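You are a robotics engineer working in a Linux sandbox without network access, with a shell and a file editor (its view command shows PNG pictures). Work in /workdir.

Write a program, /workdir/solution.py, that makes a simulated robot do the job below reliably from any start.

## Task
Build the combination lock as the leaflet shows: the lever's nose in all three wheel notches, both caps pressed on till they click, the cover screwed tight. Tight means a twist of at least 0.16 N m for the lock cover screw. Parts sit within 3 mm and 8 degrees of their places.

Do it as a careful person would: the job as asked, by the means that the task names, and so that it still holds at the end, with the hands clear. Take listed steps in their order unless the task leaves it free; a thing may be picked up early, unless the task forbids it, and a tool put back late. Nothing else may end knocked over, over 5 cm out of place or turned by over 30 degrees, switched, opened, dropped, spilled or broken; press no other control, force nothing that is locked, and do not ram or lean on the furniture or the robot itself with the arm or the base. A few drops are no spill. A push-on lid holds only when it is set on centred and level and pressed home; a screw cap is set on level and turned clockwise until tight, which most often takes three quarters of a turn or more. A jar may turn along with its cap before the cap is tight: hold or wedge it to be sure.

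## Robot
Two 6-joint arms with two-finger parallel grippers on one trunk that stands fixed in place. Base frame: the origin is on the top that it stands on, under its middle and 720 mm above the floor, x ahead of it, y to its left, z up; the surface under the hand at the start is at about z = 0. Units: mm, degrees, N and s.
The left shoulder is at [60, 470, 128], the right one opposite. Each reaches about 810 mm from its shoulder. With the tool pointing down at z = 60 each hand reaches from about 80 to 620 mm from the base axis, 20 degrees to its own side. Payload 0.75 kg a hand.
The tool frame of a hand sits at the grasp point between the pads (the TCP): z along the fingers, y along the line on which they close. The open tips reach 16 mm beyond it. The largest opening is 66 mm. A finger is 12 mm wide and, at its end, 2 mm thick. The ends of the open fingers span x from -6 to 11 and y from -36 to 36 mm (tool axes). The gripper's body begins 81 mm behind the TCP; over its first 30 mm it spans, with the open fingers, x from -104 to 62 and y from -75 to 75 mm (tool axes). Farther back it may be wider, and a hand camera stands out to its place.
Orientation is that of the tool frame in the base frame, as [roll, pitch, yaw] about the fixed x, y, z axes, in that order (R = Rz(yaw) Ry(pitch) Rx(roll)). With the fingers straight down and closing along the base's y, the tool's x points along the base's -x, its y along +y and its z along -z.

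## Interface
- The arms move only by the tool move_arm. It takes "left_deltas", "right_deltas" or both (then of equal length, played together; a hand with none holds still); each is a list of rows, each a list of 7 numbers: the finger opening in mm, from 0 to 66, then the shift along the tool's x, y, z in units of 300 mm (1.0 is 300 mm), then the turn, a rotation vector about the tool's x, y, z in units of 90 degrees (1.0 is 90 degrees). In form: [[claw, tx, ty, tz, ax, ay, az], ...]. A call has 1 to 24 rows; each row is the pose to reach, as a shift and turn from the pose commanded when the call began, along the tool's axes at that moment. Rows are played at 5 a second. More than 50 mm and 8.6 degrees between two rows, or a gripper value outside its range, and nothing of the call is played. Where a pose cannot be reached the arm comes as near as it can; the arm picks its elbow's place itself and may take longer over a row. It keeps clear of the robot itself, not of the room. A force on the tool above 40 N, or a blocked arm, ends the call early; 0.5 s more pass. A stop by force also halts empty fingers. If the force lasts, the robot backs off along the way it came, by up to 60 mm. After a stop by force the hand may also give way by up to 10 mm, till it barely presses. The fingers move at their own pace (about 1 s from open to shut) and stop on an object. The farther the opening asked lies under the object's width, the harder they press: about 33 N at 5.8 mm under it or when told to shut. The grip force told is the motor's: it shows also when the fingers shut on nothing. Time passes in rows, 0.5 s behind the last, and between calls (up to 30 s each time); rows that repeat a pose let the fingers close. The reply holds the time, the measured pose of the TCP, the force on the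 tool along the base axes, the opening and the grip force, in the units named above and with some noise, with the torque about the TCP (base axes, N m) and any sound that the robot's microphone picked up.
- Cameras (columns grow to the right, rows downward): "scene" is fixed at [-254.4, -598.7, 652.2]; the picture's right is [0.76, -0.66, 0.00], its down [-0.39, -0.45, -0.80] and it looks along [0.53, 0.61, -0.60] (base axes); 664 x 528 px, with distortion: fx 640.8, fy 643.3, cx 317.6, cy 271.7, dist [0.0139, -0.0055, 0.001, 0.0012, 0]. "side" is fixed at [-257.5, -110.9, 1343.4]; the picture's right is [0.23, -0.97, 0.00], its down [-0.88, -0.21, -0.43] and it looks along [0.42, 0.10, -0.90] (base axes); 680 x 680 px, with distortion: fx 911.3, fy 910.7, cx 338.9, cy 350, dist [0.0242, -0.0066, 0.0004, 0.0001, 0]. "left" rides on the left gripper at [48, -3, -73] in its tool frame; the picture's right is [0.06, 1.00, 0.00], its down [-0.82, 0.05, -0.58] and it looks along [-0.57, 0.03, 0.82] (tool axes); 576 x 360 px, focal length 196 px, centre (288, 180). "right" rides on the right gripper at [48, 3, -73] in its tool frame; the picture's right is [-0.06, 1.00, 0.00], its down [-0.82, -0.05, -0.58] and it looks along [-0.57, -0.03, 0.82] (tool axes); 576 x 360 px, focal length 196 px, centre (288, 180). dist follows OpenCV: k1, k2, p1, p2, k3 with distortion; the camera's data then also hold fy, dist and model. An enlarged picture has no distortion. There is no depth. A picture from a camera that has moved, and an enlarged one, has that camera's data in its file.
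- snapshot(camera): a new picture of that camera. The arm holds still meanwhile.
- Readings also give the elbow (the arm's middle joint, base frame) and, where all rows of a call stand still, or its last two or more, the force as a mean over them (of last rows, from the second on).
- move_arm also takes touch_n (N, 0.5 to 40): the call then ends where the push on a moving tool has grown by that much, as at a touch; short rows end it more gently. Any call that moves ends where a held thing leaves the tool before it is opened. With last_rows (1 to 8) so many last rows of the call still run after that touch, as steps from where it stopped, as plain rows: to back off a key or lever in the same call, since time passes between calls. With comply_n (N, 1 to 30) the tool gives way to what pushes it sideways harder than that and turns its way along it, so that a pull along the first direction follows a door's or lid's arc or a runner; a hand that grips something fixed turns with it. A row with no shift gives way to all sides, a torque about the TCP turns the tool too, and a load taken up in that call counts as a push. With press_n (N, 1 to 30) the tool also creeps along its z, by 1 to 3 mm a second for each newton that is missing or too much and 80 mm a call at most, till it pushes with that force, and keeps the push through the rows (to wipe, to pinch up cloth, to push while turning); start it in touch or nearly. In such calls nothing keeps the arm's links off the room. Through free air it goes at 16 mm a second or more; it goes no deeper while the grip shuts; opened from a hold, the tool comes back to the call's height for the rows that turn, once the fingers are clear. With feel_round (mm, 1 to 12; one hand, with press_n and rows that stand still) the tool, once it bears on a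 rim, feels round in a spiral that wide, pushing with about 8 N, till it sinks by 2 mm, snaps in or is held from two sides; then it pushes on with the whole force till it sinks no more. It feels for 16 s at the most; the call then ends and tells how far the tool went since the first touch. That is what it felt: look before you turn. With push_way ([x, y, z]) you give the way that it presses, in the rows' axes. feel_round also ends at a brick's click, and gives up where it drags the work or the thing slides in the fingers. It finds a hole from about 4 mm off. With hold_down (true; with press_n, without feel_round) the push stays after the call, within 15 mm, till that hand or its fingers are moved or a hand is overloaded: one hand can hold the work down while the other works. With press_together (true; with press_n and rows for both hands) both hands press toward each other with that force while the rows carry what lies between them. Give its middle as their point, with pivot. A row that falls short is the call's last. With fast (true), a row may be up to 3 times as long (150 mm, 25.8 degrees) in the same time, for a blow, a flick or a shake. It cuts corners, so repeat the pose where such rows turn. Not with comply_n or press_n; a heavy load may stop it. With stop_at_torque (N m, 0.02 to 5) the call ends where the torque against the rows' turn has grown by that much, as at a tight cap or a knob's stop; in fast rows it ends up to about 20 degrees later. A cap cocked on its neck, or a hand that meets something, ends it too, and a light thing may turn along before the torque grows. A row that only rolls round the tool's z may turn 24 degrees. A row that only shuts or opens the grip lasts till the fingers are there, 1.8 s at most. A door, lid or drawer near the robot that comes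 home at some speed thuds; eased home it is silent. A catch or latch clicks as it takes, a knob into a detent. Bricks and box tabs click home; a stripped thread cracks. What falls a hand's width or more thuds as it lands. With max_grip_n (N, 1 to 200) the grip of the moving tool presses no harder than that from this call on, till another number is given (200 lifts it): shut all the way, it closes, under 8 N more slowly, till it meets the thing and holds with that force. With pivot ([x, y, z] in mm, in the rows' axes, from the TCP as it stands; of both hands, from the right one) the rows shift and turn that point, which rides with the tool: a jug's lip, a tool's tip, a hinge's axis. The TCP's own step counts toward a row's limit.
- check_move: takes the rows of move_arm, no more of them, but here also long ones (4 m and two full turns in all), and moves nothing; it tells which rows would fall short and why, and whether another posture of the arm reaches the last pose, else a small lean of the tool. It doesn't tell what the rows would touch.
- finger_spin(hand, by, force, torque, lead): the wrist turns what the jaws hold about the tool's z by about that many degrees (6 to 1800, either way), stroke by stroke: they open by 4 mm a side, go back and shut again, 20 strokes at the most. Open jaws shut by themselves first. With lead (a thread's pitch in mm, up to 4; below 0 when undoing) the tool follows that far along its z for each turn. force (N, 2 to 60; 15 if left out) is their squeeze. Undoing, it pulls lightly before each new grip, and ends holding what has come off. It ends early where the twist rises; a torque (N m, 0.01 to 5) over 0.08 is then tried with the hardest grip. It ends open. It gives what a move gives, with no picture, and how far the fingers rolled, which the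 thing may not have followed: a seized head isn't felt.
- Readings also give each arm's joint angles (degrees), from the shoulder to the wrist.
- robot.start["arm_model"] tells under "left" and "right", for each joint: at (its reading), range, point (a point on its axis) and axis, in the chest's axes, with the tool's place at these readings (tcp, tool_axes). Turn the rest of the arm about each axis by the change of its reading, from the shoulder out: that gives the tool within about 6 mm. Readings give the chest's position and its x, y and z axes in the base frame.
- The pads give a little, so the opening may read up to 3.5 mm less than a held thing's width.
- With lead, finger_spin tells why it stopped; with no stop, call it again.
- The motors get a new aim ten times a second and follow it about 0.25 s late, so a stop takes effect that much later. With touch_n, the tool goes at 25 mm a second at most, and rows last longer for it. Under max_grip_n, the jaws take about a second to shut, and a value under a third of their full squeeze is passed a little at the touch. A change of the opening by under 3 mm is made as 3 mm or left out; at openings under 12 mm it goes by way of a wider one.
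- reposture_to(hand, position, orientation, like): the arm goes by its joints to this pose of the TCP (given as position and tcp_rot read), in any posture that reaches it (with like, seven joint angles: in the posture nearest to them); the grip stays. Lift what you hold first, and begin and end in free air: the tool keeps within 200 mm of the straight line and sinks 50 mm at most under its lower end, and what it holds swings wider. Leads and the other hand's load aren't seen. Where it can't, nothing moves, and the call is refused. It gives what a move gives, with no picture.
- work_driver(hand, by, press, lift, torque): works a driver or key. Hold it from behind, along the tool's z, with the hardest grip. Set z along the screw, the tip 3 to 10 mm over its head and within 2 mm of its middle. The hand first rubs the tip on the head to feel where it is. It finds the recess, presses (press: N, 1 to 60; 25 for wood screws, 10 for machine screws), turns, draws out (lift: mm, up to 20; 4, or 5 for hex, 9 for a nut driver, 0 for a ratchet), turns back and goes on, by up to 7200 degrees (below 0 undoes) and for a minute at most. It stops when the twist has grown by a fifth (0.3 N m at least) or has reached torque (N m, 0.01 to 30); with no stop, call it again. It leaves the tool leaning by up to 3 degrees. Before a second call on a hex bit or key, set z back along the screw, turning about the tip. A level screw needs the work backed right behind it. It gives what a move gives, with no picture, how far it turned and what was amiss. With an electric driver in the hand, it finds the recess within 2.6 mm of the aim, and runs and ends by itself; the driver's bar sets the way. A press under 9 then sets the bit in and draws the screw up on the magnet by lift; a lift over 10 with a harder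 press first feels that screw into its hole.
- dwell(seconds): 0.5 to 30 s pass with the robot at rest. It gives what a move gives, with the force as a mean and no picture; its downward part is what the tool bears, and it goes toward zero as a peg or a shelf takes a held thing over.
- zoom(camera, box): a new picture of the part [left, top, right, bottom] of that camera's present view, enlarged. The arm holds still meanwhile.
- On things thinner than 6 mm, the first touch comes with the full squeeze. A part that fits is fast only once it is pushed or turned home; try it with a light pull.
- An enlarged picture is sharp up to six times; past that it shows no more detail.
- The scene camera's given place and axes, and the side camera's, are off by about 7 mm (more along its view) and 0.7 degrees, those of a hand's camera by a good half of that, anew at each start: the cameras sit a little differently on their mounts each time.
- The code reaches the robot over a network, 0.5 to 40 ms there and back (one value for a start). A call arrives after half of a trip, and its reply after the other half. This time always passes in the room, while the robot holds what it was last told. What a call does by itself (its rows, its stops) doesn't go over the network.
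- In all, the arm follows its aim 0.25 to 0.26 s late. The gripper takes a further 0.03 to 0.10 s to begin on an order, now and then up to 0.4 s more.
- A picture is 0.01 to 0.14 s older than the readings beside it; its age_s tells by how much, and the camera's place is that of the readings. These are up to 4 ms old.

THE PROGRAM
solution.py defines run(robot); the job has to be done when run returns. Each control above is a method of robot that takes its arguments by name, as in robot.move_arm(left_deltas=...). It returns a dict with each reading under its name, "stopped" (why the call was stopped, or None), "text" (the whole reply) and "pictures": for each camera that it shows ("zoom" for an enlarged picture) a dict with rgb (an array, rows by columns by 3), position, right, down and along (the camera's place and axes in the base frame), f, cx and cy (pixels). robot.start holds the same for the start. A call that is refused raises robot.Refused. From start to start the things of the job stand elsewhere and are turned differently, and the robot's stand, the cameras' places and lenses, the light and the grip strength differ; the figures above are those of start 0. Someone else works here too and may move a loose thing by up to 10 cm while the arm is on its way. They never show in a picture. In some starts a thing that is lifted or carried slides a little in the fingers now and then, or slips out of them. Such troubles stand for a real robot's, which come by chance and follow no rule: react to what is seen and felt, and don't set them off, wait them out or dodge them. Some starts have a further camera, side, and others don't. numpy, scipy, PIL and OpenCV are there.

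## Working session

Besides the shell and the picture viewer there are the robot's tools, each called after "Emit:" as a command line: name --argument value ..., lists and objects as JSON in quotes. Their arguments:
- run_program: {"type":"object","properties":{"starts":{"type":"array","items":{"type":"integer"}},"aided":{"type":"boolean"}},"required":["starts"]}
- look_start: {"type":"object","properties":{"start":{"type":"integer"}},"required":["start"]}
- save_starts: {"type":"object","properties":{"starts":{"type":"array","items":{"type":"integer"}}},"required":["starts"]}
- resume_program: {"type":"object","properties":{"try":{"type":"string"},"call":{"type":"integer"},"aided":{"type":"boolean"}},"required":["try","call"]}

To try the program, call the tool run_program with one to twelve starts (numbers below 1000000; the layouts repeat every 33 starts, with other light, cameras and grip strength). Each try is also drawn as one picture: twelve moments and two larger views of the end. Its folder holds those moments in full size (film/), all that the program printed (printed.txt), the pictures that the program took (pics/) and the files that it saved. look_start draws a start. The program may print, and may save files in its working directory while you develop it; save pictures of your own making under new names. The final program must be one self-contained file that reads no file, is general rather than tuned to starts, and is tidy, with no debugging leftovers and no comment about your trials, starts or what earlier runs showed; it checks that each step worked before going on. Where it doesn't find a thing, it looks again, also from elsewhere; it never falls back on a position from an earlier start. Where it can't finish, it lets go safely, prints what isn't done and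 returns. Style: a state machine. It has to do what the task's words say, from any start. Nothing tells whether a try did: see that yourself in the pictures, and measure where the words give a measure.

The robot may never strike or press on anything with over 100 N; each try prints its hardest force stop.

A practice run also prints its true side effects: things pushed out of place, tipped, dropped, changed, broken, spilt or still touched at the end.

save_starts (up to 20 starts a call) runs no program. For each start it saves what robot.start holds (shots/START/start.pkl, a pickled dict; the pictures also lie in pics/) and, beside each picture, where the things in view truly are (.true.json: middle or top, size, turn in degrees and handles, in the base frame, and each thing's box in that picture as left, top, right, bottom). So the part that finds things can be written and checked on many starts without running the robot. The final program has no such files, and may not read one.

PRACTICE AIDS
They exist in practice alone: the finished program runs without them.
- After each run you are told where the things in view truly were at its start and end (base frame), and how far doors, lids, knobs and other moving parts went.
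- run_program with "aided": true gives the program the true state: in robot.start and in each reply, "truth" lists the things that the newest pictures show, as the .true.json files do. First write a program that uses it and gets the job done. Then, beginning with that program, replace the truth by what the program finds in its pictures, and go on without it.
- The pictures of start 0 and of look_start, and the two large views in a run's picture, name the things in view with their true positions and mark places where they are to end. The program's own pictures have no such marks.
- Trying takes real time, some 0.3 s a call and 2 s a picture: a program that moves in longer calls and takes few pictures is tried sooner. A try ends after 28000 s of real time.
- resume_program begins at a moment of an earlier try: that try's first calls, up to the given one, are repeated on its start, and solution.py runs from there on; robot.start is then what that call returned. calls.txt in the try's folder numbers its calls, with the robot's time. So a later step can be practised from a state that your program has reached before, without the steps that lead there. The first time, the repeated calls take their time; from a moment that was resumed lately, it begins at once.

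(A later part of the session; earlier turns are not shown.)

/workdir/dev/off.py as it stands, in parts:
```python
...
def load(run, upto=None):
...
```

```bash
cd /workdir; head -40 runs/044_start997/calls.txt | tr '\n' ';'; echo; ls runs/044_start997/pics | head -20; cat runs/044_start997/pics/000_left.json | head -c 600; echo; cat runs/044_start997/pics/000_right.json | head -c 600
```

```text
1 1.1 s reposture_to;2 3.9 s move_arm;3 4.9 s move_arm;4 5.7 s reposture_to;5 8.3 s move_arm;6 9.2 s move_arm;7 10.0 s reposture_to;8 10.9 s move_arm;9 11.7 s reposture_to;10 12.7 s move_arm;11 13.4 s reposture_to;12 14.4 s move_arm;13 15.1 s reposture_to;14 16.1 s move_arm;15 16.8 s reposture_to;16 17.8 s move_arm;17 18.5 s reposture_to;18 19.5 s move_arm;19 20.2 s reposture_to;20 21.2 s move_arm;21 21.9 s reposture_to;22 22.9 s move_arm;23 23.6 s reposture_to;24 24.6 s move_arm;25 25.4 s reposture_to;26 26.3 s move_arm;27 27.1 s reposture_to;28 28.0 s move_arm;29 28.8 s reposture_to;30 29.7 s move_arm;31 30.5 s reposture_to;32 31.4 s move_arm;33 32.2 s reposture_to;34 33.1 s move_arm;35 33.9 s reposture_to;
000_left.json
000_left.png
000_right.json
000_right.png
000_scene.json
000_scene.png
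000_side.json
000_side.png
{"position": [329.7, 440.7, 382.4], "right": [-0.0595, 0.9982, 0.0036], "down": [0.8275, 0.0473, 0.5594], "along": [0.5583, 0.0363, -0.8288], "f": 195.6, "cx": 288.0, "cy": 180.0, "age_s": 0.027}
{"position": [239.2, 11.4, 289.6], "right": [0.0501, 0.9986, -0.0179], "down": [0.8228, -0.0311, 0.5675], "along": [0.5661, -0.0432, -0.8232], "f": 195.6, "cx": 288.0, "cy": 180.0, "age_s": 0.05}
```

Emit:
save_starts --starts '[997]'

```text
shots/997: start.pkl, pics/000_scene.true.json, pics/000_right.true.json, pics/000_left.true.json, pics/000_side.true.json
```

View /workdir/runs/044_start997/film.png

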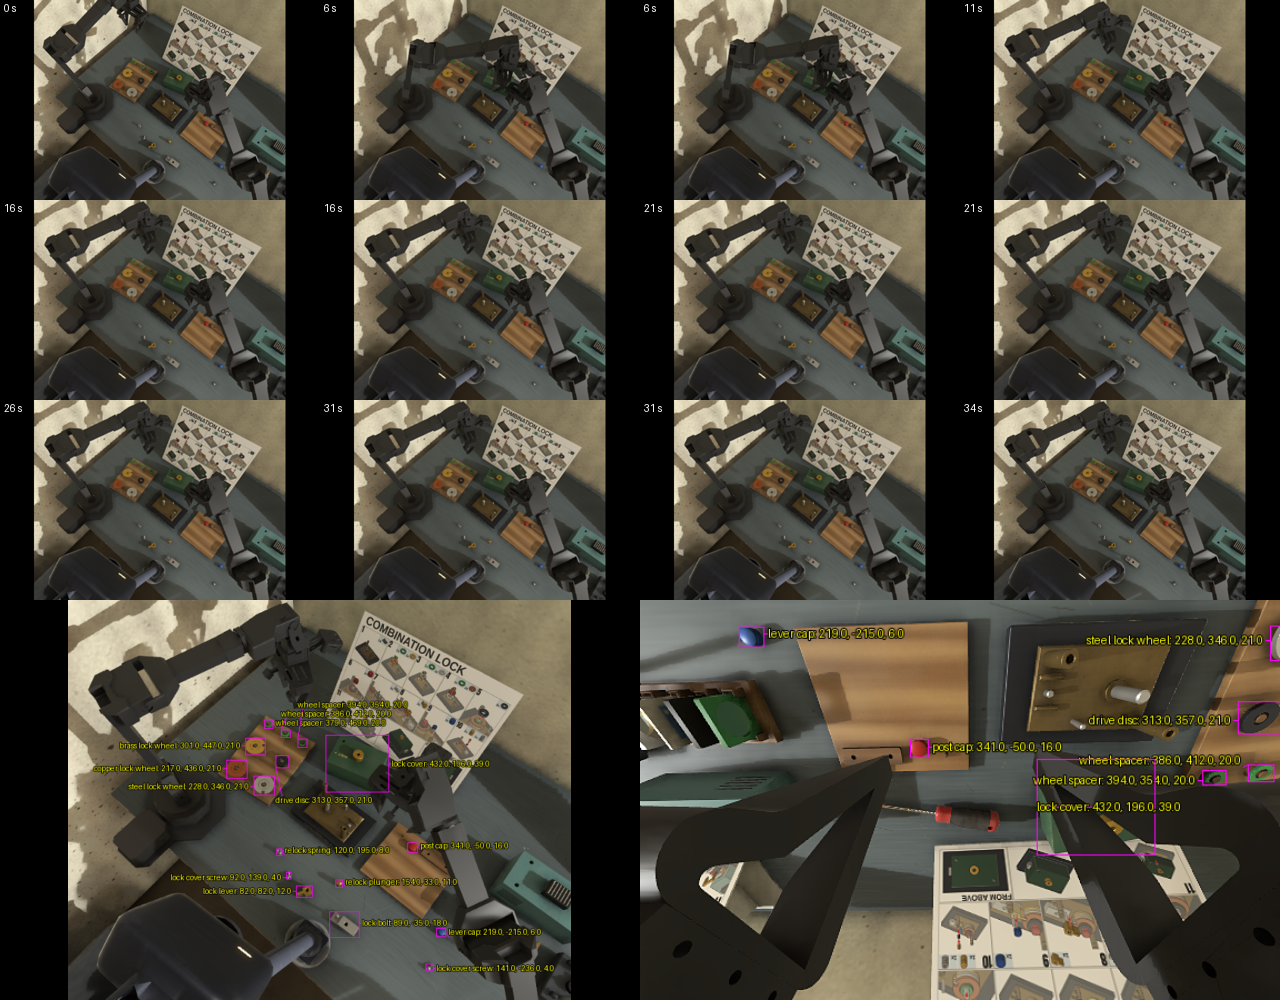

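```bash
cd /workdir && cat src/20_arm.py && ./py -W ignore -c "
import pickle
s=pickle.load(open('shots/997/start.pkl','rb'))
for k,v in s.items():
    if k not in ('pictures','text','arm_model','truth'): print(k,v)
print(s['arm_model'])
"
```

```text
# ---------------------------------------------------------------- arms

UPPER_ARM, FOREARM, HAND_LENGTH, ELBOW_CRANK = 305.9, 300.0, 199.74, 11.22
JOINT_LOW = np.array([-170, -100, 20, -110, 14, -170])
JOINT_HIGH = np.array([170, 66, 172, 110, 122, 170])
DEAD_BAND = np.array([0.3, 0.5, 0.5, 0.2, 0.2, 0.35])
RUN_UP, ROLL_FRICTION = np.array([0.6, 0, 0, 1.0, 0, 1.0]), 0.15
GIVE, LINK_WEIGHTS = 0.19e-3, np.array([5.6, 3.7, 6.3])    # degrees per N mm; N at elbow, wrist and tool
ROW_TURN, MAX_ROWS, WIDE_OPEN = 6.0, 24, 66.0
ELBOW_CORNERS, LEFT_LIMIT = np.array([(-78, -30, -15), (-78, 30, -15)]), 578


class Link:
    """The robot's controls, with the newest readings kept."""

    def __init__(self, robot):
        self.robot, self.reading, self.clicks = robot, robot.start, 0

    def call(self, control, **arguments):
        """Use a control, and count the clicks that are heard."""
        try:
            reply = getattr(self.robot, control)(**arguments)
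        except self.robot.Refused as refusal:
            raise Trouble(f'{control} was refused: {refusal}') from refusal
        if 'left_position' in reply:
            self.reading = reply
            self.clicks += any(line.startswith('heard') and ('snap' in line or 'click' in line)
                               for line in reply['text'].splitlines())
        return reply


class Arm:
    """One arm. Poses and joints are true ones, that is readings corrected by the calibration."""

    def __init__(self, link, side):
        self.link, self.side = link, side
        self.sign = -1 if side == 'left' else 1
        self.shoulder = np.array([60.0, -470.0 * self.sign, 128.0])
        self.stand = shift(*self.shoulder)      # where the shoulder truly is
        self.offset = np.zeros(6)
        self.trim = np.zeros(6)
        self.opening = WIDE_OPEN
        self.command = self.told_joints(self.read_pose())
        self.aim = self.command.copy()
        self.in_step = False
        picture = link.reading['pictures'][side]
        self.lens = np.array([picture['cx'], picture['cy'], picture['f']], float)
        self.frame = np.array(np.shape(picture['rgb'])[1::-1])
        self.told_mount = inv(self.read_pose()) @ told_camera(picture)
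        self.mount = self.told_mount.copy()

    def frames(self, joints):
        """Poses of the shoulder, the elbow, the wrist's three joints and the tool."""
        q = np.moveaxis(np.asarray(joints, float), -1, 0)
        waist = self.stand @ rot(Z, self.sign * q[0])
        elbow = waist @ rot(Y, q[1] + ELBOW_CRANK) @ shift(z=UPPER_ARM)
        wrist = elbow @ rot(Y, q[2] - 90 - ELBOW_CRANK) @ shift(x=FOREARM)
        hand = wrist @ rot(X, self.sign * q[3]) @ rot(Y, q[4]) @ rot(X, self.sign * q[5])
        return elbow, wrist, hand @ rot(Y, 90) @ shift(z=HAND_LENGTH)

    def forward(self, joints):
        return self.frames(joints)[-1]

    def inverse(self, T):
        """Joints for tool poses, elbow up; NaN where out of reach."""
        T = inv(self.stand) @ T
        wrist = T[..., :3, 3] - HAND_LENGTH * T[..., :3, Z]
        out, high = norm(wrist[..., :2], axis=-1), wrist[..., Z]
        span = np.hypot(out, high)
        cosine = (UPPER_ARM ** 2 + span ** 2 - FOREARM ** 2) / (2 * UPPER_ARM * span)
        lean = np.arctan2(out, high) - np.arccos(np.where(abs(cosine) < 1, cosine, np.nan))
        pitch = np.degrees(np.arctan2(UPPER_ARM * np.cos(lean) - high, out - UPPER_ARM * np.sin(lean)))
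        W = rot(Y, -pitch) @ rot(Z, -heading(wrist)) @ T @ rot(Y, -90)
        second = np.degrees(lean) - ELBOW_CRANK
        return np.stack([self.sign * heading(wrist), second, pitch + 90 - second,
                         self.sign * np.degrees(np.arctan2(W[..., 1, 0], -W[..., 2, 0])),
                         np.degrees(np.arccos(np.clip(W[..., 0, 0], -1, 1))),
                         self.sign * np.degrees(np.arctan2(W[..., 0, 1], W[..., 0, 2]))], -1)

    def clears_wall(self, joints):
        """Whether the back of the elbow keeps off a wall that stands right beside the left shoulder."""
        return apply(self.frames(joints)[0], ELBOW_CORNERS)[..., Y].max(-1) < LEFT_LIMIT

    def read(self, name):
        return self.link.reading[f'{self.side}_{name}']

    def read_pose(self):
        turn = Rotation.from_euler('xyz', self.read('tcp_rot'), degrees=True)
        return make_pose(self.read('position'), turn.as_matrix())

    def told_joints(self, T):
        """The joint readings that go with a tool pose as the robot tells it."""
        return self.inverse(self.stand @ shift(*-self.shoulder) @ T)

    def told_pose(self, readings):
        return shift(*self.shoulder) @ inv(self.stand) @ self.forward(readings)

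    @property
    def joints(self):
        return self.told_joints(self.read_pose()) + self.offset

    @property
    def pose(self):
        return self.forward(self.joints)

    def command_for(self, joints, push=0.0):
        """The command under which the soft arm hangs at these joints and pushes straight down."""
        frames = self.frames(joints + np.vstack([np.zeros(6), 0.1 * np.eye(6)]))
        energy = sum(weight * frame[:, Z, 3] for weight, frame in zip(LINK_WEIGHTS - (0, 0, push), frames))
        return joints - self.offset + self.trim + GIVE * (energy[1:] - energy[0]) / np.radians(0.1)

    def send(self, commands, **options):
        """Play joint commands as rows; tells whether all of them were played."""
        for first in range(0, len(commands), MAX_ROWS):
            chunk = np.array(commands[first:first + MAX_ROWS])
            steps = pose_step(inv(self.forward(self.command)) @ self.forward(chunk))
            rows = [[float(self.opening), *map(float, step / ([300] * 3 + [90] * 3))] for step in steps]
            reply = self.link.call('move_arm', **{f'{self.side}_deltas': rows}, **options)
            self.command = chunk[-1]
            if reply['stopped'] or 'out of reach' in reply['text']:
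                self.lose_step()
                return False
        return True

    def lose_step(self):
        """After a stop the robot holds the arm where it is; count further rows from there."""
        self.aim = self.joints
        self.command, self.in_step = self.command_for(self.aim), False

    def regain_step(self):
        """In free air, give the arm an absolute command so that relative rows add up again."""
        self.aim, self.trim = self.joints, np.zeros(6)
        self.command = self.command_for(self.aim)
        T = self.told_pose(self.command)
        angles = Rotation.from_matrix(T[:3, :3]).as_euler('xyz', degrees=True)
        self.link.call('reposture_to', hand=self.side, position=T[:3, 3].tolist(),
                       orientation=angles.tolist(), like=np.insert(self.command, 2, 0).tolist())
        self.in_step = True

    def between(self, path, speed):
        """Joints along a path of waypoints, at most `speed` mm or a row's turn apart."""
        fine = np.vstack([np.linspace(a, b, 8, endpoint=False) for a, b in zip(path, path[1:])] + [path[-1]])
        poses = self.forward(fine)
        steps = pose_step(inv(poses[:-1]) @ poses[1:])
        effort = np.maximum(norm(steps[:, :3], axis=1) / speed, norm(steps[:, 3:], axis=1) / ROW_TURN)
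        clock = np.r_[0, np.cumsum(effort + 1e-9)]
        ticks = np.linspace(0, clock[-1], int(np.ceil(clock[-1])) + 1)[1:]
        return np.array([np.interp(ticks, clock, joint) for joint in fine.T]).T

    def follow(self, *legs, push=0.0):
        """Play legs of (waypoints, speed), leading each moving joint by its friction."""
        commands, drive = [], np.zeros(6)
        for waypoints, speed in legs:
            if np.isnan(waypoints).any():
                raise Trouble('a pose is out of reach')
            for aim in self.between(np.vstack([self.aim, waypoints]), speed):
                drive, self.aim = np.clip(drive + (aim - self.aim) / 0.1, -1, 1), aim
                commands.append(self.command_for(aim, push) + DEAD_BAND * drive)
        return self.send(commands + commands[-1:])

    def straight(self, start, end):
        """Waypoints on the line between two poses."""
        step = pose_step(inv(start) @ end)
        count = int(norm(step[:3]) / 12) + 1
        return self.inverse(np.array([start @ small_pose(step * k / count) for k in range(1, count + 1)]))

    def go(self, T, speed, push=0.0):
        return self.follow((self.straight(self.forward(self.aim), T), speed), push=push)

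    def come_down(self, T, clear=0.0, speed=5.0):
        """Come down onto a pose, each joint from the same side every time and in line from `clear` above it."""
        above, in_line = shift(z=clear + 14) @ T, shift(z=clear) @ T
        approach = self.straight(self.forward(self.aim), above)
        run_up = approach[-1:] - RUN_UP
        descent = np.vstack([self.straight(above, in_line), self.straight(in_line, T)])
        return self.follow((approach, 18), (run_up, 18), (descent, speed))

    def learn_trim(self, gain):
        self.trim -= np.clip(gain * (self.joints - self.aim), -1, 1)

    def land(self, T, tolerance, clear=0.0, tries=4):
        """Come down onto a pose in free air, again and again until it is met."""
        for attempt in range(tries):
            if not self.come_down(T, clear):
                raise Trouble('the arm met something on its way down')
            error = self.pose[:3, 3] - T[:3, 3]
            note('  land', error, (self.joints - self.aim)) #dev
            self.learn_trim(0.5 if attempt else 0.8)
            if norm(error * (1, 1, 0.7)) < tolerance:
                break

    def roll(self, degrees):
        """Turn the last joint alone."""
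        steps = np.outer(np.linspace(0, degrees, int(abs(degrees) / 20) + 2)[1:], np.eye(6)[5])
        self.aim = self.aim + steps[-1]
        return self.send(self.command + steps)

    def twist(self, path, push, torque):
        """Turn the tool clockwise along joints, pushing down; tells whether it stalled at the torque.

        The robot counts a torque from the start of each call, so what is borne by then is taken off.
        """
        borne = 0.0
        for rows in np.array_split(path, -(-len(path) // MAX_ROWS)):
            if not self.send([self.command_for(row, push) for row in rows], stop_at_torque=torque - borne):
                return 'torque' in (self.link.reading['stopped'] or '')
            self.aim, borne = rows[-1], max(self.read('torque')[Z] - ROLL_FRICTION, 0)
            if borne > torque - 0.04:
                return True
        return False

    def grip(self, opening):
        """Work the fingers on the spot; gives the opening they reach."""
        self.opening = float(np.clip(opening, 0, WIDE_OPEN))
        self.send([self.command] * 2)
        return self.read('grip_width')


def told_camera(picture):
    return make_pose(picture['position'], np.array([picture['right'], picture['down'], picture['along']]).T)


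stopped None
t 0.0
left_position [375.9, 443.6, 308.5]
left_tcp_rot [179.9, -1.1, -180.0]
left_wrist_force [-0.4, 0.6, -0.2]
left_torque [0.0, -0.02, -0.01]
left_grip_width 65.9
left_grip_force 0.1
left_joint angles [4.8, -5.4, 0.0, 80.7, 0.0, 105.8, 4.7]
left_elbow [91.1, 467.1, 432.2]
right_position [286.9, 8.0, 216.0]
right_tcp_rot [-178.9, -0.6, -179.4]
right_wrist_force [1.2, 1.8, 1.0]
right_torque [-0.1, 0.04, 0.02]
right_grip_width 65.9
right_grip_force 0.1
right_joint angles [64.6, 49.1, 0.0, 13.9, 0.1, 118.2, 64.0]
right_elbow [174.0, -229.9, 279.0]
chest position [-0.1, -0.2, 128.2]
chest axes [[1.0, 0.0004, 0.0], [-0.0004, 1.0, 0.0], [0.0, 0.0, 1.0]]
{'left': {'at': [4.78, -5.38, 0.0, 80.7, 0.03, 105.81, 4.74], 'range': [[-175.0, 175.0], [-104.0, 70.0], [0.0, 0.0], [2.0, 178.0], [-175.0, 175.0], [-105.0, 126.0], [-175.0, 175.0]], 'point': [[60.0, 470.0, -48.0], [60.0, 470.0, 0.0], [60.0, 470.0, 0.0], [91.1, 467.4, 304.3], [283.9, 451.3, 355.0], [380.3, 443.2, 380.3], [378.2, 443.4, 275.6]], 'axis': [[0.0, 0.0, -1.0], [0.0833, 0.9965, 0.0], [0.0, 0.0, 0.0], [0.0833, 0.9965, 0.0], [-0.964, 0.0806, -0.2534], [0.0834, 0.9965, -0.0004], [0.0197, -0.0012, 0.9998]], 'slides': [False, False, False, False, False, False, False], 'tcp': [376.4, 443.5, 180.6], 'tool_axes': [[-0.9998, -0.0001, 0.0189], [-0.0001, 1.0, 0.0012], [-0.0189, 0.0012, -0.9998]]}, 'right': {'at': [64.57, 49.13, 0.0, 13.86, 0.08, 118.23, 64.0], 'range': [[-175.0, 175.0], [-104.0, 70.0], [0.0, 0.0], [2.0, 178.0], [-175.0, 175.0], [-105.0, 126.0], [-175.0, 175.0]], 'point': [[60.0, -470.0, -48.0], [60.0, -470.0, 0.0], [60.0, -470.0, 0.0], [174.1, -229.9, 151.3], [250.7, -69.0, 242.1], [288.9, 11.5, 287.6], [287.8, 9.5, 182.8]], 'axis': [[0.0, 0.0, 1.0], [-0.9031, 0.4294, 0.0], [0.0, 0.0, 0.0], [-0.9031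, 0.4294, 0.0], [0.3826, 0.8046, 0.4542], [-0.9034, 0.4288, 0.0013], [-0.0103, -0.0187, -0.9998]], 'slides': [False, False, False, False, False, False, False], 'tcp': [286.9, 7.7, 87.9], 'tool_axes': [[-0.9999, -0.0098, 0.0097], [-0.01, 0.9998, -0.0186], [-0.0095, -0.0187, -0.9998]]}}
```

```bash
cd /workdir && cat runs/044_start997/printed.txt | head -50; head -c 5000 runs/044_start997/calls.txt
```

```text
numpy/linalg/_linalg.py:2431: RuntimeWarning: invalid value encountered in det
  r = _umath_linalg.det(a, signature=signature)
Not done: fit the brass wheel, fit the spacer 1, fit the steel wheel, fit the spacer 2, fit the copper wheel, fit the spacer 3, fit the drive disc, fit the post cap, fit the bolt, fit the lever, fit the lever cap, fit the spring, fit the plunger, fit the cover, fit the screw 1, fit the screw 2, tighten screw 1, tighten screw 2. The last trouble: SVD did not converge.
1 1.1 s reposture_to
2 3.9 s move_arm
3 4.9 s move_arm
4 5.7 s reposture_to
5 8.3 s move_arm
6 9.2 s move_arm
7 10.0 s reposture_to
8 10.9 s move_arm
9 11.7 s reposture_to
10 12.7 s move_arm
11 13.4 s reposture_to
12 14.4 s move_arm
13 15.1 s reposture_to
14 16.1 s move_arm
15 16.8 s reposture_to
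16 17.8 s move_arm
17 18.5 s reposture_to
18 19.5 s move_arm
19 20.2 s reposture_to
20 21.2 s move_arm
21 21.9 s reposture_to
22 22.9 s move_arm
23 23.6 s reposture_to
24 24.6 s move_arm
25 25.4 s reposture_to
26 26.3 s move_arm
27 27.1 s reposture_to
28 28.0 s move_arm
29 28.8 s reposture_to
30 29.7 s move_arm
31 30.5 s reposture_to
32 31.4 s move_arm
33 32.2 s reposture_to
34 33.1 s move_arm
35 33.9 s reposture_to
```

```bash
cd /workdir && ls shots | tr '\n' ' '; ./py -W ignore -c "
import pickle,glob
import numpy as np
rows=[]
for f in glob.glob('shots/*/start.pkl'):
    s=pickle.load(open(f,'rb'))
    rows.append((int(f.split('/')[1]),s['left_joint angles'],s['right_joint angles'],s['left_position'],s['right_position']))
for r in sorted(rows,key=lambda r:min(r[1][3],r[2][3]))[:16]: print(r[0],r[0]%33,*r[1:])
a=np.array([r[1] for r in rows]+[r[2] for r in rows]);print(a.min(0),a.max(0))
"
```

```text
0 1 10 11 12 13 14 15 16 17 18 19 2 20 21 22 3 4 5 6 7 8 9 997 997 7 [4.8, -5.4, 0.0, 80.7, 0.0, 105.8, 4.7] [64.6, 49.1, 0.0, 13.9, 0.1, 118.2, 64.0] [375.9, 443.6, 308.5] [286.9, 8.0, 216.0]
10 10 [38.8, 1.1, 0.0, 79.8, 0.0, 100.4, 38.6] [56.5, 46.9, 0.0, 18.2, 0.0, 116.2, 56.0] [338.5, 246.4, 274.6] [350.7, -30.3, 216.5]
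15 15 [48.9, -2.2, 0.0, 76.6, 0.1, 106.8, 48.7] [56.4, 45.2, 0.0, 21.6, 0.2, 114.6, 55.9] [279.0, 219.1, 311.4] [350.6, -31.6, 216.4]
12 12 [18.2, -8.9, 0.0, 87.1, -0.1, 102.9, 18.1] [56.3, 43.3, 0.0, 25.1, 0.1, 113.0, 55.8] [347.4, 375.8, 295.0] [350.0, -34.7, 216.7]
21 21 [38.0, -1.6, 0.0, 79.8, 0.0, 102.9, 37.9] [62.9, 36.2, 0.0, 30.1, 0.2, 115.0, 62.4] [328.5, 259.8, 291.4] [285.7, -29.0, 255.7]
0 0 [39.0, 0.8, 0.0, 90.8, 0.0, 89.6, 38.8] [55.8, 38.6, 0.0, 33.9, 0.1, 109.0, 55.3] [339.5, 244.3, 219.5] [348.8, -43.8, 216.2]
8 8 [40.4, 6.9, 0.0, 83.1, 0.1, 91.2, 40.2] [62.3, 32.6, 0.0, 34.4, 0.1, 114.3, 61.8] [357.5, 216.0, 218.9] [284.3, -41.5, 266.2]
22 22 [49.3, 1.1, 0.0, 76.3, 0.1, 103.7, 49.0] [55.6, 36.4, 0.0, 37.7, 0.1, 107.3, 55.1] [291.1, 201.6, 292.2] [347.5, -48.8, 216.6]
19 19 [49.1, 0.0, 0.0, 74.1, 0.1, 107.0, 48.9] [54.4, 31.1, 0.0, 42.0, 0.1, 108.1, 53.9] [285.1, 209.9, 310.3] [344.3, -72.3, 241.5]
2 2 [49.5, 4.0, 0.0, 73.8, 0.1, 103.3, 49.3] [63.3, 33.8, 0.0, 42.4, 0.1, 105.3, 62.7] [299.8, 188.7, 287.1] [285.7, -20.5, 216.5]
18 18 [37.1, -7.1, 0.0, 90.0, 0.0, 98.3, 37.0] [63.2, 33.6, 0.0, 42.5, 0.1, 105.1, 62.6] [311.9, 279.9, 270.5] [286.7, -21.3, 217.3]
6 6 [40.9, 8.5, 0.0, 81.0, 0.0, 91.7, 40.6] [55.1, 32.6, 0.0, 44.3, 0.0, 104.5, 54.5] [361.8, 208.9, 219.1] [345.8, -60.8, 216.5]
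20 20 [49.0, -2.2, 0.0, 81.3, 0.0, 102.0, 48.9] [53.9, 27.9, 0.0, 47.9, 0.1, 105.4, 53.4] [282.1, 214.5, 287.0] [342.1, -81.9, 239.4]
17 17 [27.5, -4.0, 0.0, 81.5, 0.1, 103.7, 27.4] [54.5, 29.2, 0.0, 50.0, 0.1, 102.1, 54.0] [350.3, 318.9, 296.5] [343.3, -71.8, 217.1]
11 11 [41.2, 9.7, 0.0, 79.3, -0.1, 92.2, 41.0] [53.7, 25.1, 0.0, 56.7, 0.1, 99.6, 53.2] [364.9, 203.2, 219.0] [340.0, -87.7, 217.6]
4 4 [51.0, 11.6, 0.0, 76.9, 0.0, 92.9, 50.7] [53.0, 21.3, 0.0, 62.7, 0.2, 97.3, 52.4] [320.3, 148.4, 218.3] [335.3, -103.5, 217.7]
[ -2.7 -18.2   0.   13.9  -0.1  85.5  -2.8] [ 64.6  49.1   0.  101.    0.2 118.2  64. ]
```

```bash
cd /workdir && cat src/75_handling.py
```

```text
# ---------------------------------------------------------------- motions and sightings that the states share

LOW_WAYS, HIGH_WAYS = (0, 70, 110, 150, 190, 230, 270, 310), (130, 190, 230, 70, 0)
WIGGLES = [(3, 0, 0), (-3, 0, 0), (0, 1.5, 0), (0, -1.5, 0), (0, 0, 1.5), (0, 0, -1.5),
           (6, 0, 0), (-6, 0, 0), (0, 0, 0)]
STAR = np.vstack([np.eye(3), -np.eye(3)])


def look(arm, shape, pose, margin):
    """A picture that is enlarged round a thing."""
    return take_view(arm, (apply(pose, shape.corners)[:, None] + margin * STAR).reshape(-1, 3))


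def likeliest(fits, lead=0.03):
    """The first of some fits, unless another is clearly better."""
    return max(fits, key=lambda found: found.score + lead * (found is fits[0]))


class Handling:
    """The arms, the bench and the part in hand."""

    def __init__(self, robot):
        self.link = Link(robot)
        self.arms = Arm(self.link, 'left'), Arm(self.link, 'right')
        self.bench = Bench()
        self.space = self.bench.space()
        self.part = self.move = None
        self.gripped = self.held = None     # the part's pose on the tool, as taken and as last seen
        self.seat = None                    # its place in the lock, turned the way it is held
        self.nudge = np.zeros(2)
        self.felt_home = False              # whether the fingers took it all the way down

    @property
    def arm(self):
        return self.move.arm

    @property
    def lock(self):
        return self.bench.lock.pose

    @property
    def others(self):
        return self.bench.others(self.part)

    def partner(self, arm):
        return self.arms[arm is self.arms[0]]

    def travel(self, arm, T, load=None):
        """Take the hand, and the points of what it holds, to a pose by a clear way."""
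        if not arm.in_step:
            arm.regain_step()
        if load is None:
            path = self.space.route(arm, T, hand_points(arm.opening), HIGH_WAYS)
        else:
            path = self.space.route(arm, T, np.vstack([hand_points(self.move.width), load]), LOW_WAYS)
        arm.trim = np.zeros(6)
        if not arm.follow((path[:1], 25), (path[1:-1], 40), (path[-1:], 18)):
            raise Trouble('the arm was stopped on its way')

    def park(self, arm):
        if norm(arm.pose[:3, 3] - parking(arm)[:3, 3]) > 30:
            self.travel(arm, parking(arm))

    def hover(self, arm, T, opening):
        arm.opening = opening
        self.travel(arm, shift(z=14) @ T)
        arm.land(T, 1.0, tries=1)

    def rise(self, arm, height):
        T = arm.forward(arm.aim)
        if not arm.go(arm.forward(raised(arm, T, T[Z, 3] + height)), 12):
            raise Trouble('the arm was stopped while rising')

    def holding(self):
        return self.held is not None and self.arm.read('grip_width') > 2

    def check_hold(self):
        if not self.holding():
            raise Trouble(f'the {self.part.name} is not in the fingers')

    def carry(self, goal):
        self.travel(self.arm, goal @ inv(self.held), apply(self.held, self.part.shape.skin))
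        self.check_hold()

    def let_go(self):
        self.held = None
        self.arm.grip(jaw_opening(self.move.width))
        self.rise(self.arm, HOVER)

    def underside(self):
        return apply(self.arm.pose @ self.held, self.part.shape.corners)[:, Z].min()

    def feel_down(self):
        """Lower what is held until it rests on something."""
        arm = self.arm
        for _ in range(int(self.underside() / 5) + 1):
            if not arm.go(shift(z=-5) @ arm.forward(arm.aim), 5) or (arm.pose - arm.forward(arm.aim))[Z, 3] > 5:
                break

    def stations(self):
        return self.space.stations(self.part.kind, placed([self.bench.tray]))

    def least_lift(self, T, most):
        """How little above a pose the fingers have room to open."""
        lifts = np.arange(0, most + 0.1, 0.5)
        free = np.isfinite(self.space.crowding(shift(z=lifts - 0.8) @ T, hand_points(jaw_opening(self.move.width))))
        return lifts[free.argmax()] if free.any() else most

    def sight_lock(self, *views):
        """Correct the lock's place by a picture from where the hand is."""
        lid = next((part for part in self.bench.parts if part.kind is cover and part.fitted), None)
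        shape, place, lift = (COVER, lid.seat, 0.05) if lid else (BASE, np.eye(4), 2)
        views = [look(self.arm, shape, self.lock @ place, 0), *views]
        others = self.others + placed([self.part])
        found = likeliest([fit(shape, self.lock @ place, views, (reach, reach, lift, 0.002, 0.002, 0.6), reach,
                               others=others, slack=0.05) for reach in (2, 6)])
        if found.seen > 100:
            if found.score < 0.2:
                raise Trouble('the lock is not where it was')
            self.bench.place_lock(found.pose @ inv(place))

    def sight_held(self):
        """Measure how the part sits in the fingers, where it may have slid down, and where the lock is."""
        part = self.part
        part.pose = self.arm.pose @ self.held
        view = look(self.arm, part.shape, part.pose, 10)
        view.gap = self.move.width + 2
        if part.kind is not cover:
            self.sight_lock(view)
        fits = [fit(part.shape, shift(z=-slid) @ view.tool @ self.gripped, [view], (1.0, 0.15, 0.6, 0.3, 1.5, 1.5), 1.5,
                    axes=view.tool) for slid in ((0,) if part.kind is screw else (0, 3, 6))]
        found = likeliest(fits)
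        if found.score < 0.4:
            found = likeliest([found, fit(part.shape, found.pose, [view], (2, 1.5, 0.6, 1, 3, 4), 3, axes=view.tool)])
        note('  HELD', pose_step(inv(view.tool) @ found.pose @ inv(self.gripped)), [round(f.score, 2) for f in fits]) #dev
        if found.score < 0.25:
            raise Trouble(f'the {part.name} sits askew in the fingers')
        self.held = inv(view.tool) @ found.pose

    def sight_seated(self, least=0.3):
        """The pose of the part where it was let go in the lock, and its height over the seat."""
        part = self.part
        part.pose = self.lock @ self.seat
        view = look(self.arm, part.shape, part.pose, 10)
        if part.kind is not cover:
            self.sight_lock(view)
        seat = self.lock @ self.seat
        fits = [fit(part.shape, shift(z=high) @ seat, [view], (0.4, 0.4, 2, 1.5, 1.5, 4), 2.0, others=self.others)
                for high in (0, 4, 8)]
        found = likeliest(fits, 0.2 if self.felt_home else 0.03)
        note('SEATED', part.name, pose_step(inv(seat) @ found.pose), [round(f.score, 2) for f in fits]) #dev
        if found.score < least:
            raise Strayed(f'the {part.name} is not in the lock')
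        part.pose = found.pose
        return view, part.middle[Z] - apply(seat, part.shape.middle)[Z]

    def home(self, height=0.0):
        """The tool's pose with the held part over its seat."""
        return shift(*self.nudge, height) @ self.lock @ self.seat @ inv(self.held)

    def height(self):
        """How far the held part is above its seat."""
        return (self.arm.pose @ self.held - self.lock @ self.seat)[Z, 3]

    def lower(self, height, beyond=0.0):
        """Lower the held part, aiming up to `beyond` deeper if it lags; tells whether it went along."""
        for deeper in np.arange(0, beyond + 1, 4):
            moved = self.arm.go(self.home(height - deeper), 3)
            note('  push', round(height, 1), int(deeper), self.arm.pose[:3, 3] - self.home(height)[:3, 3], self.arm.read('wrist_force'), self.arm.read('grip_width')) #dev
            self.check_hold()
            if not moved or self.height() < height + 3:
                return moved
        return False

    def wiggle(self, beyond):
        """Turn and shift the part a little while it is pushed down; tells whether it came free."""
        axis, stuck = self.lock @ self.seat, self.height()
        for turn, x, y in WIGGLES:
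            self.arm.go(axis @ shift(x, y) @ rot(Z, turn) @ inv(axis) @ self.home(stuck - 3 - beyond), 2)
            note('  wiggle', turn, x, y, round(self.height() - stuck, 1), self.arm.read('wrist_force')) #dev
            if self.height() < stuck - 2.5:
                return True
        return False

    def sight_driver(self, *views):
        """Measure how the screwdriver sits in the fingers; it may have slid along its axis or sagged."""
        views = [look(self.arm, DRIVER, self.arm.pose @ self.held, 10), *views]
        for view in views:
            view.gap = self.move.width + 2
        tool = views[0].tool
        pose = tool @ self.held
        found = likeliest([fit(DRIVER, pose @ shift(z=slid), views, (3, 1, 3, 1.5, 3, 1), 4, axes=tool, slack=0.05)
                           for slid in (0, -6, 6, 12, 18)])
        self.part.pose = fit(DRIVER, found.pose, views, (2, 1, 2, 1.5, 2, 1), 1, axes=tool, slack=0.05).pose
        note('  driver in hand', pose_step(inv(pose) @ self.part.pose), round(found.score, 2)) #dev
        self.held = inv(tool) @ self.part.pose

    def present(self, pose):
        """Hold the screwdriver out for the other hand."""
        self.carry(shift(z=14) @ pose)
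        self.arm.land(pose @ inv(self.held), 2, tries=1)
        self.sight_driver()

    def take_over(self, move, back):
        """Let the other hand take the screwdriver, coming at it along its fingers from `back` away."""
        giver, taker = self.arm, move.arm
        self.space = self.bench.space()
        self.hover(taker, self.part.pose @ move.grip @ shift(z=-back), jaw_opening(move.width) + 4)
        pose = giver.pose @ self.held
        fingers = finger_shape(round(giver.read('grip_width'), 1)), giver.pose
        view = look(taker, DRIVER, pose, 10)
        found = fit(DRIVER, pose, [view], (2, 2, 1, 1.5, 1.5, 0.01), 4, axes=pose, others=[fingers])
        note('  in giver', pose_step(inv(pose) @ found.pose), round(found.score, 2)) #dev
        grasp = found.pose @ move.grip
        reached = taker.go(grasp @ shift(z=-back), 8) and taker.go(grasp @ shift(z=-25), 8)
        taker.learn_trim(1.0)
        if not (reached and taker.go(grasp, 5) and 17 < taker.grip(0) < 36):
            taker.grip(jaw_opening(move.width) + 4)
            taker.go(grasp @ shift(z=-back), 8)
            raise Trouble('the second hand did not get hold of the screwdriver')
        giver.grip(jaw_opening(self.move.width) + 4)
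        self.move, self.held, self.gripped = move, inv(move.grip), inv(move.grip)
        giver.go(giver.forward(giver.aim) @ shift(z=-100), 12)
        self.park(giver)
        self.space = self.bench.space(self.part)
        self.check_hold()

    def driving_pose(self, head):
        """The screwdriver's pose on a screw head, as upright as the arm can hold it, the wrist wound back."""
        arm = self.arm
        for lean in np.arange(0, 15, 1.0):
            poses = shift(*head) @ rot(Z, heading(head - arm.shoulder)) @ rot(Y, -lean) @ rot(Z, np.arange(0, 360, 10))
            wound = abs(np.nan_to_num(arm.inverse(poses @ inv(self.held))[:, 5], nan=999) + 140 * arm.sign)
            pose = poses[wound.argmin()]
            if np.isfinite(self.space.posture_cost(arm, shift(z=np.array([0, 24])) @ pose @ inv(self.held))).all():
                return pose
        raise Trouble('a screw is out of reach for the screwdriver')
```

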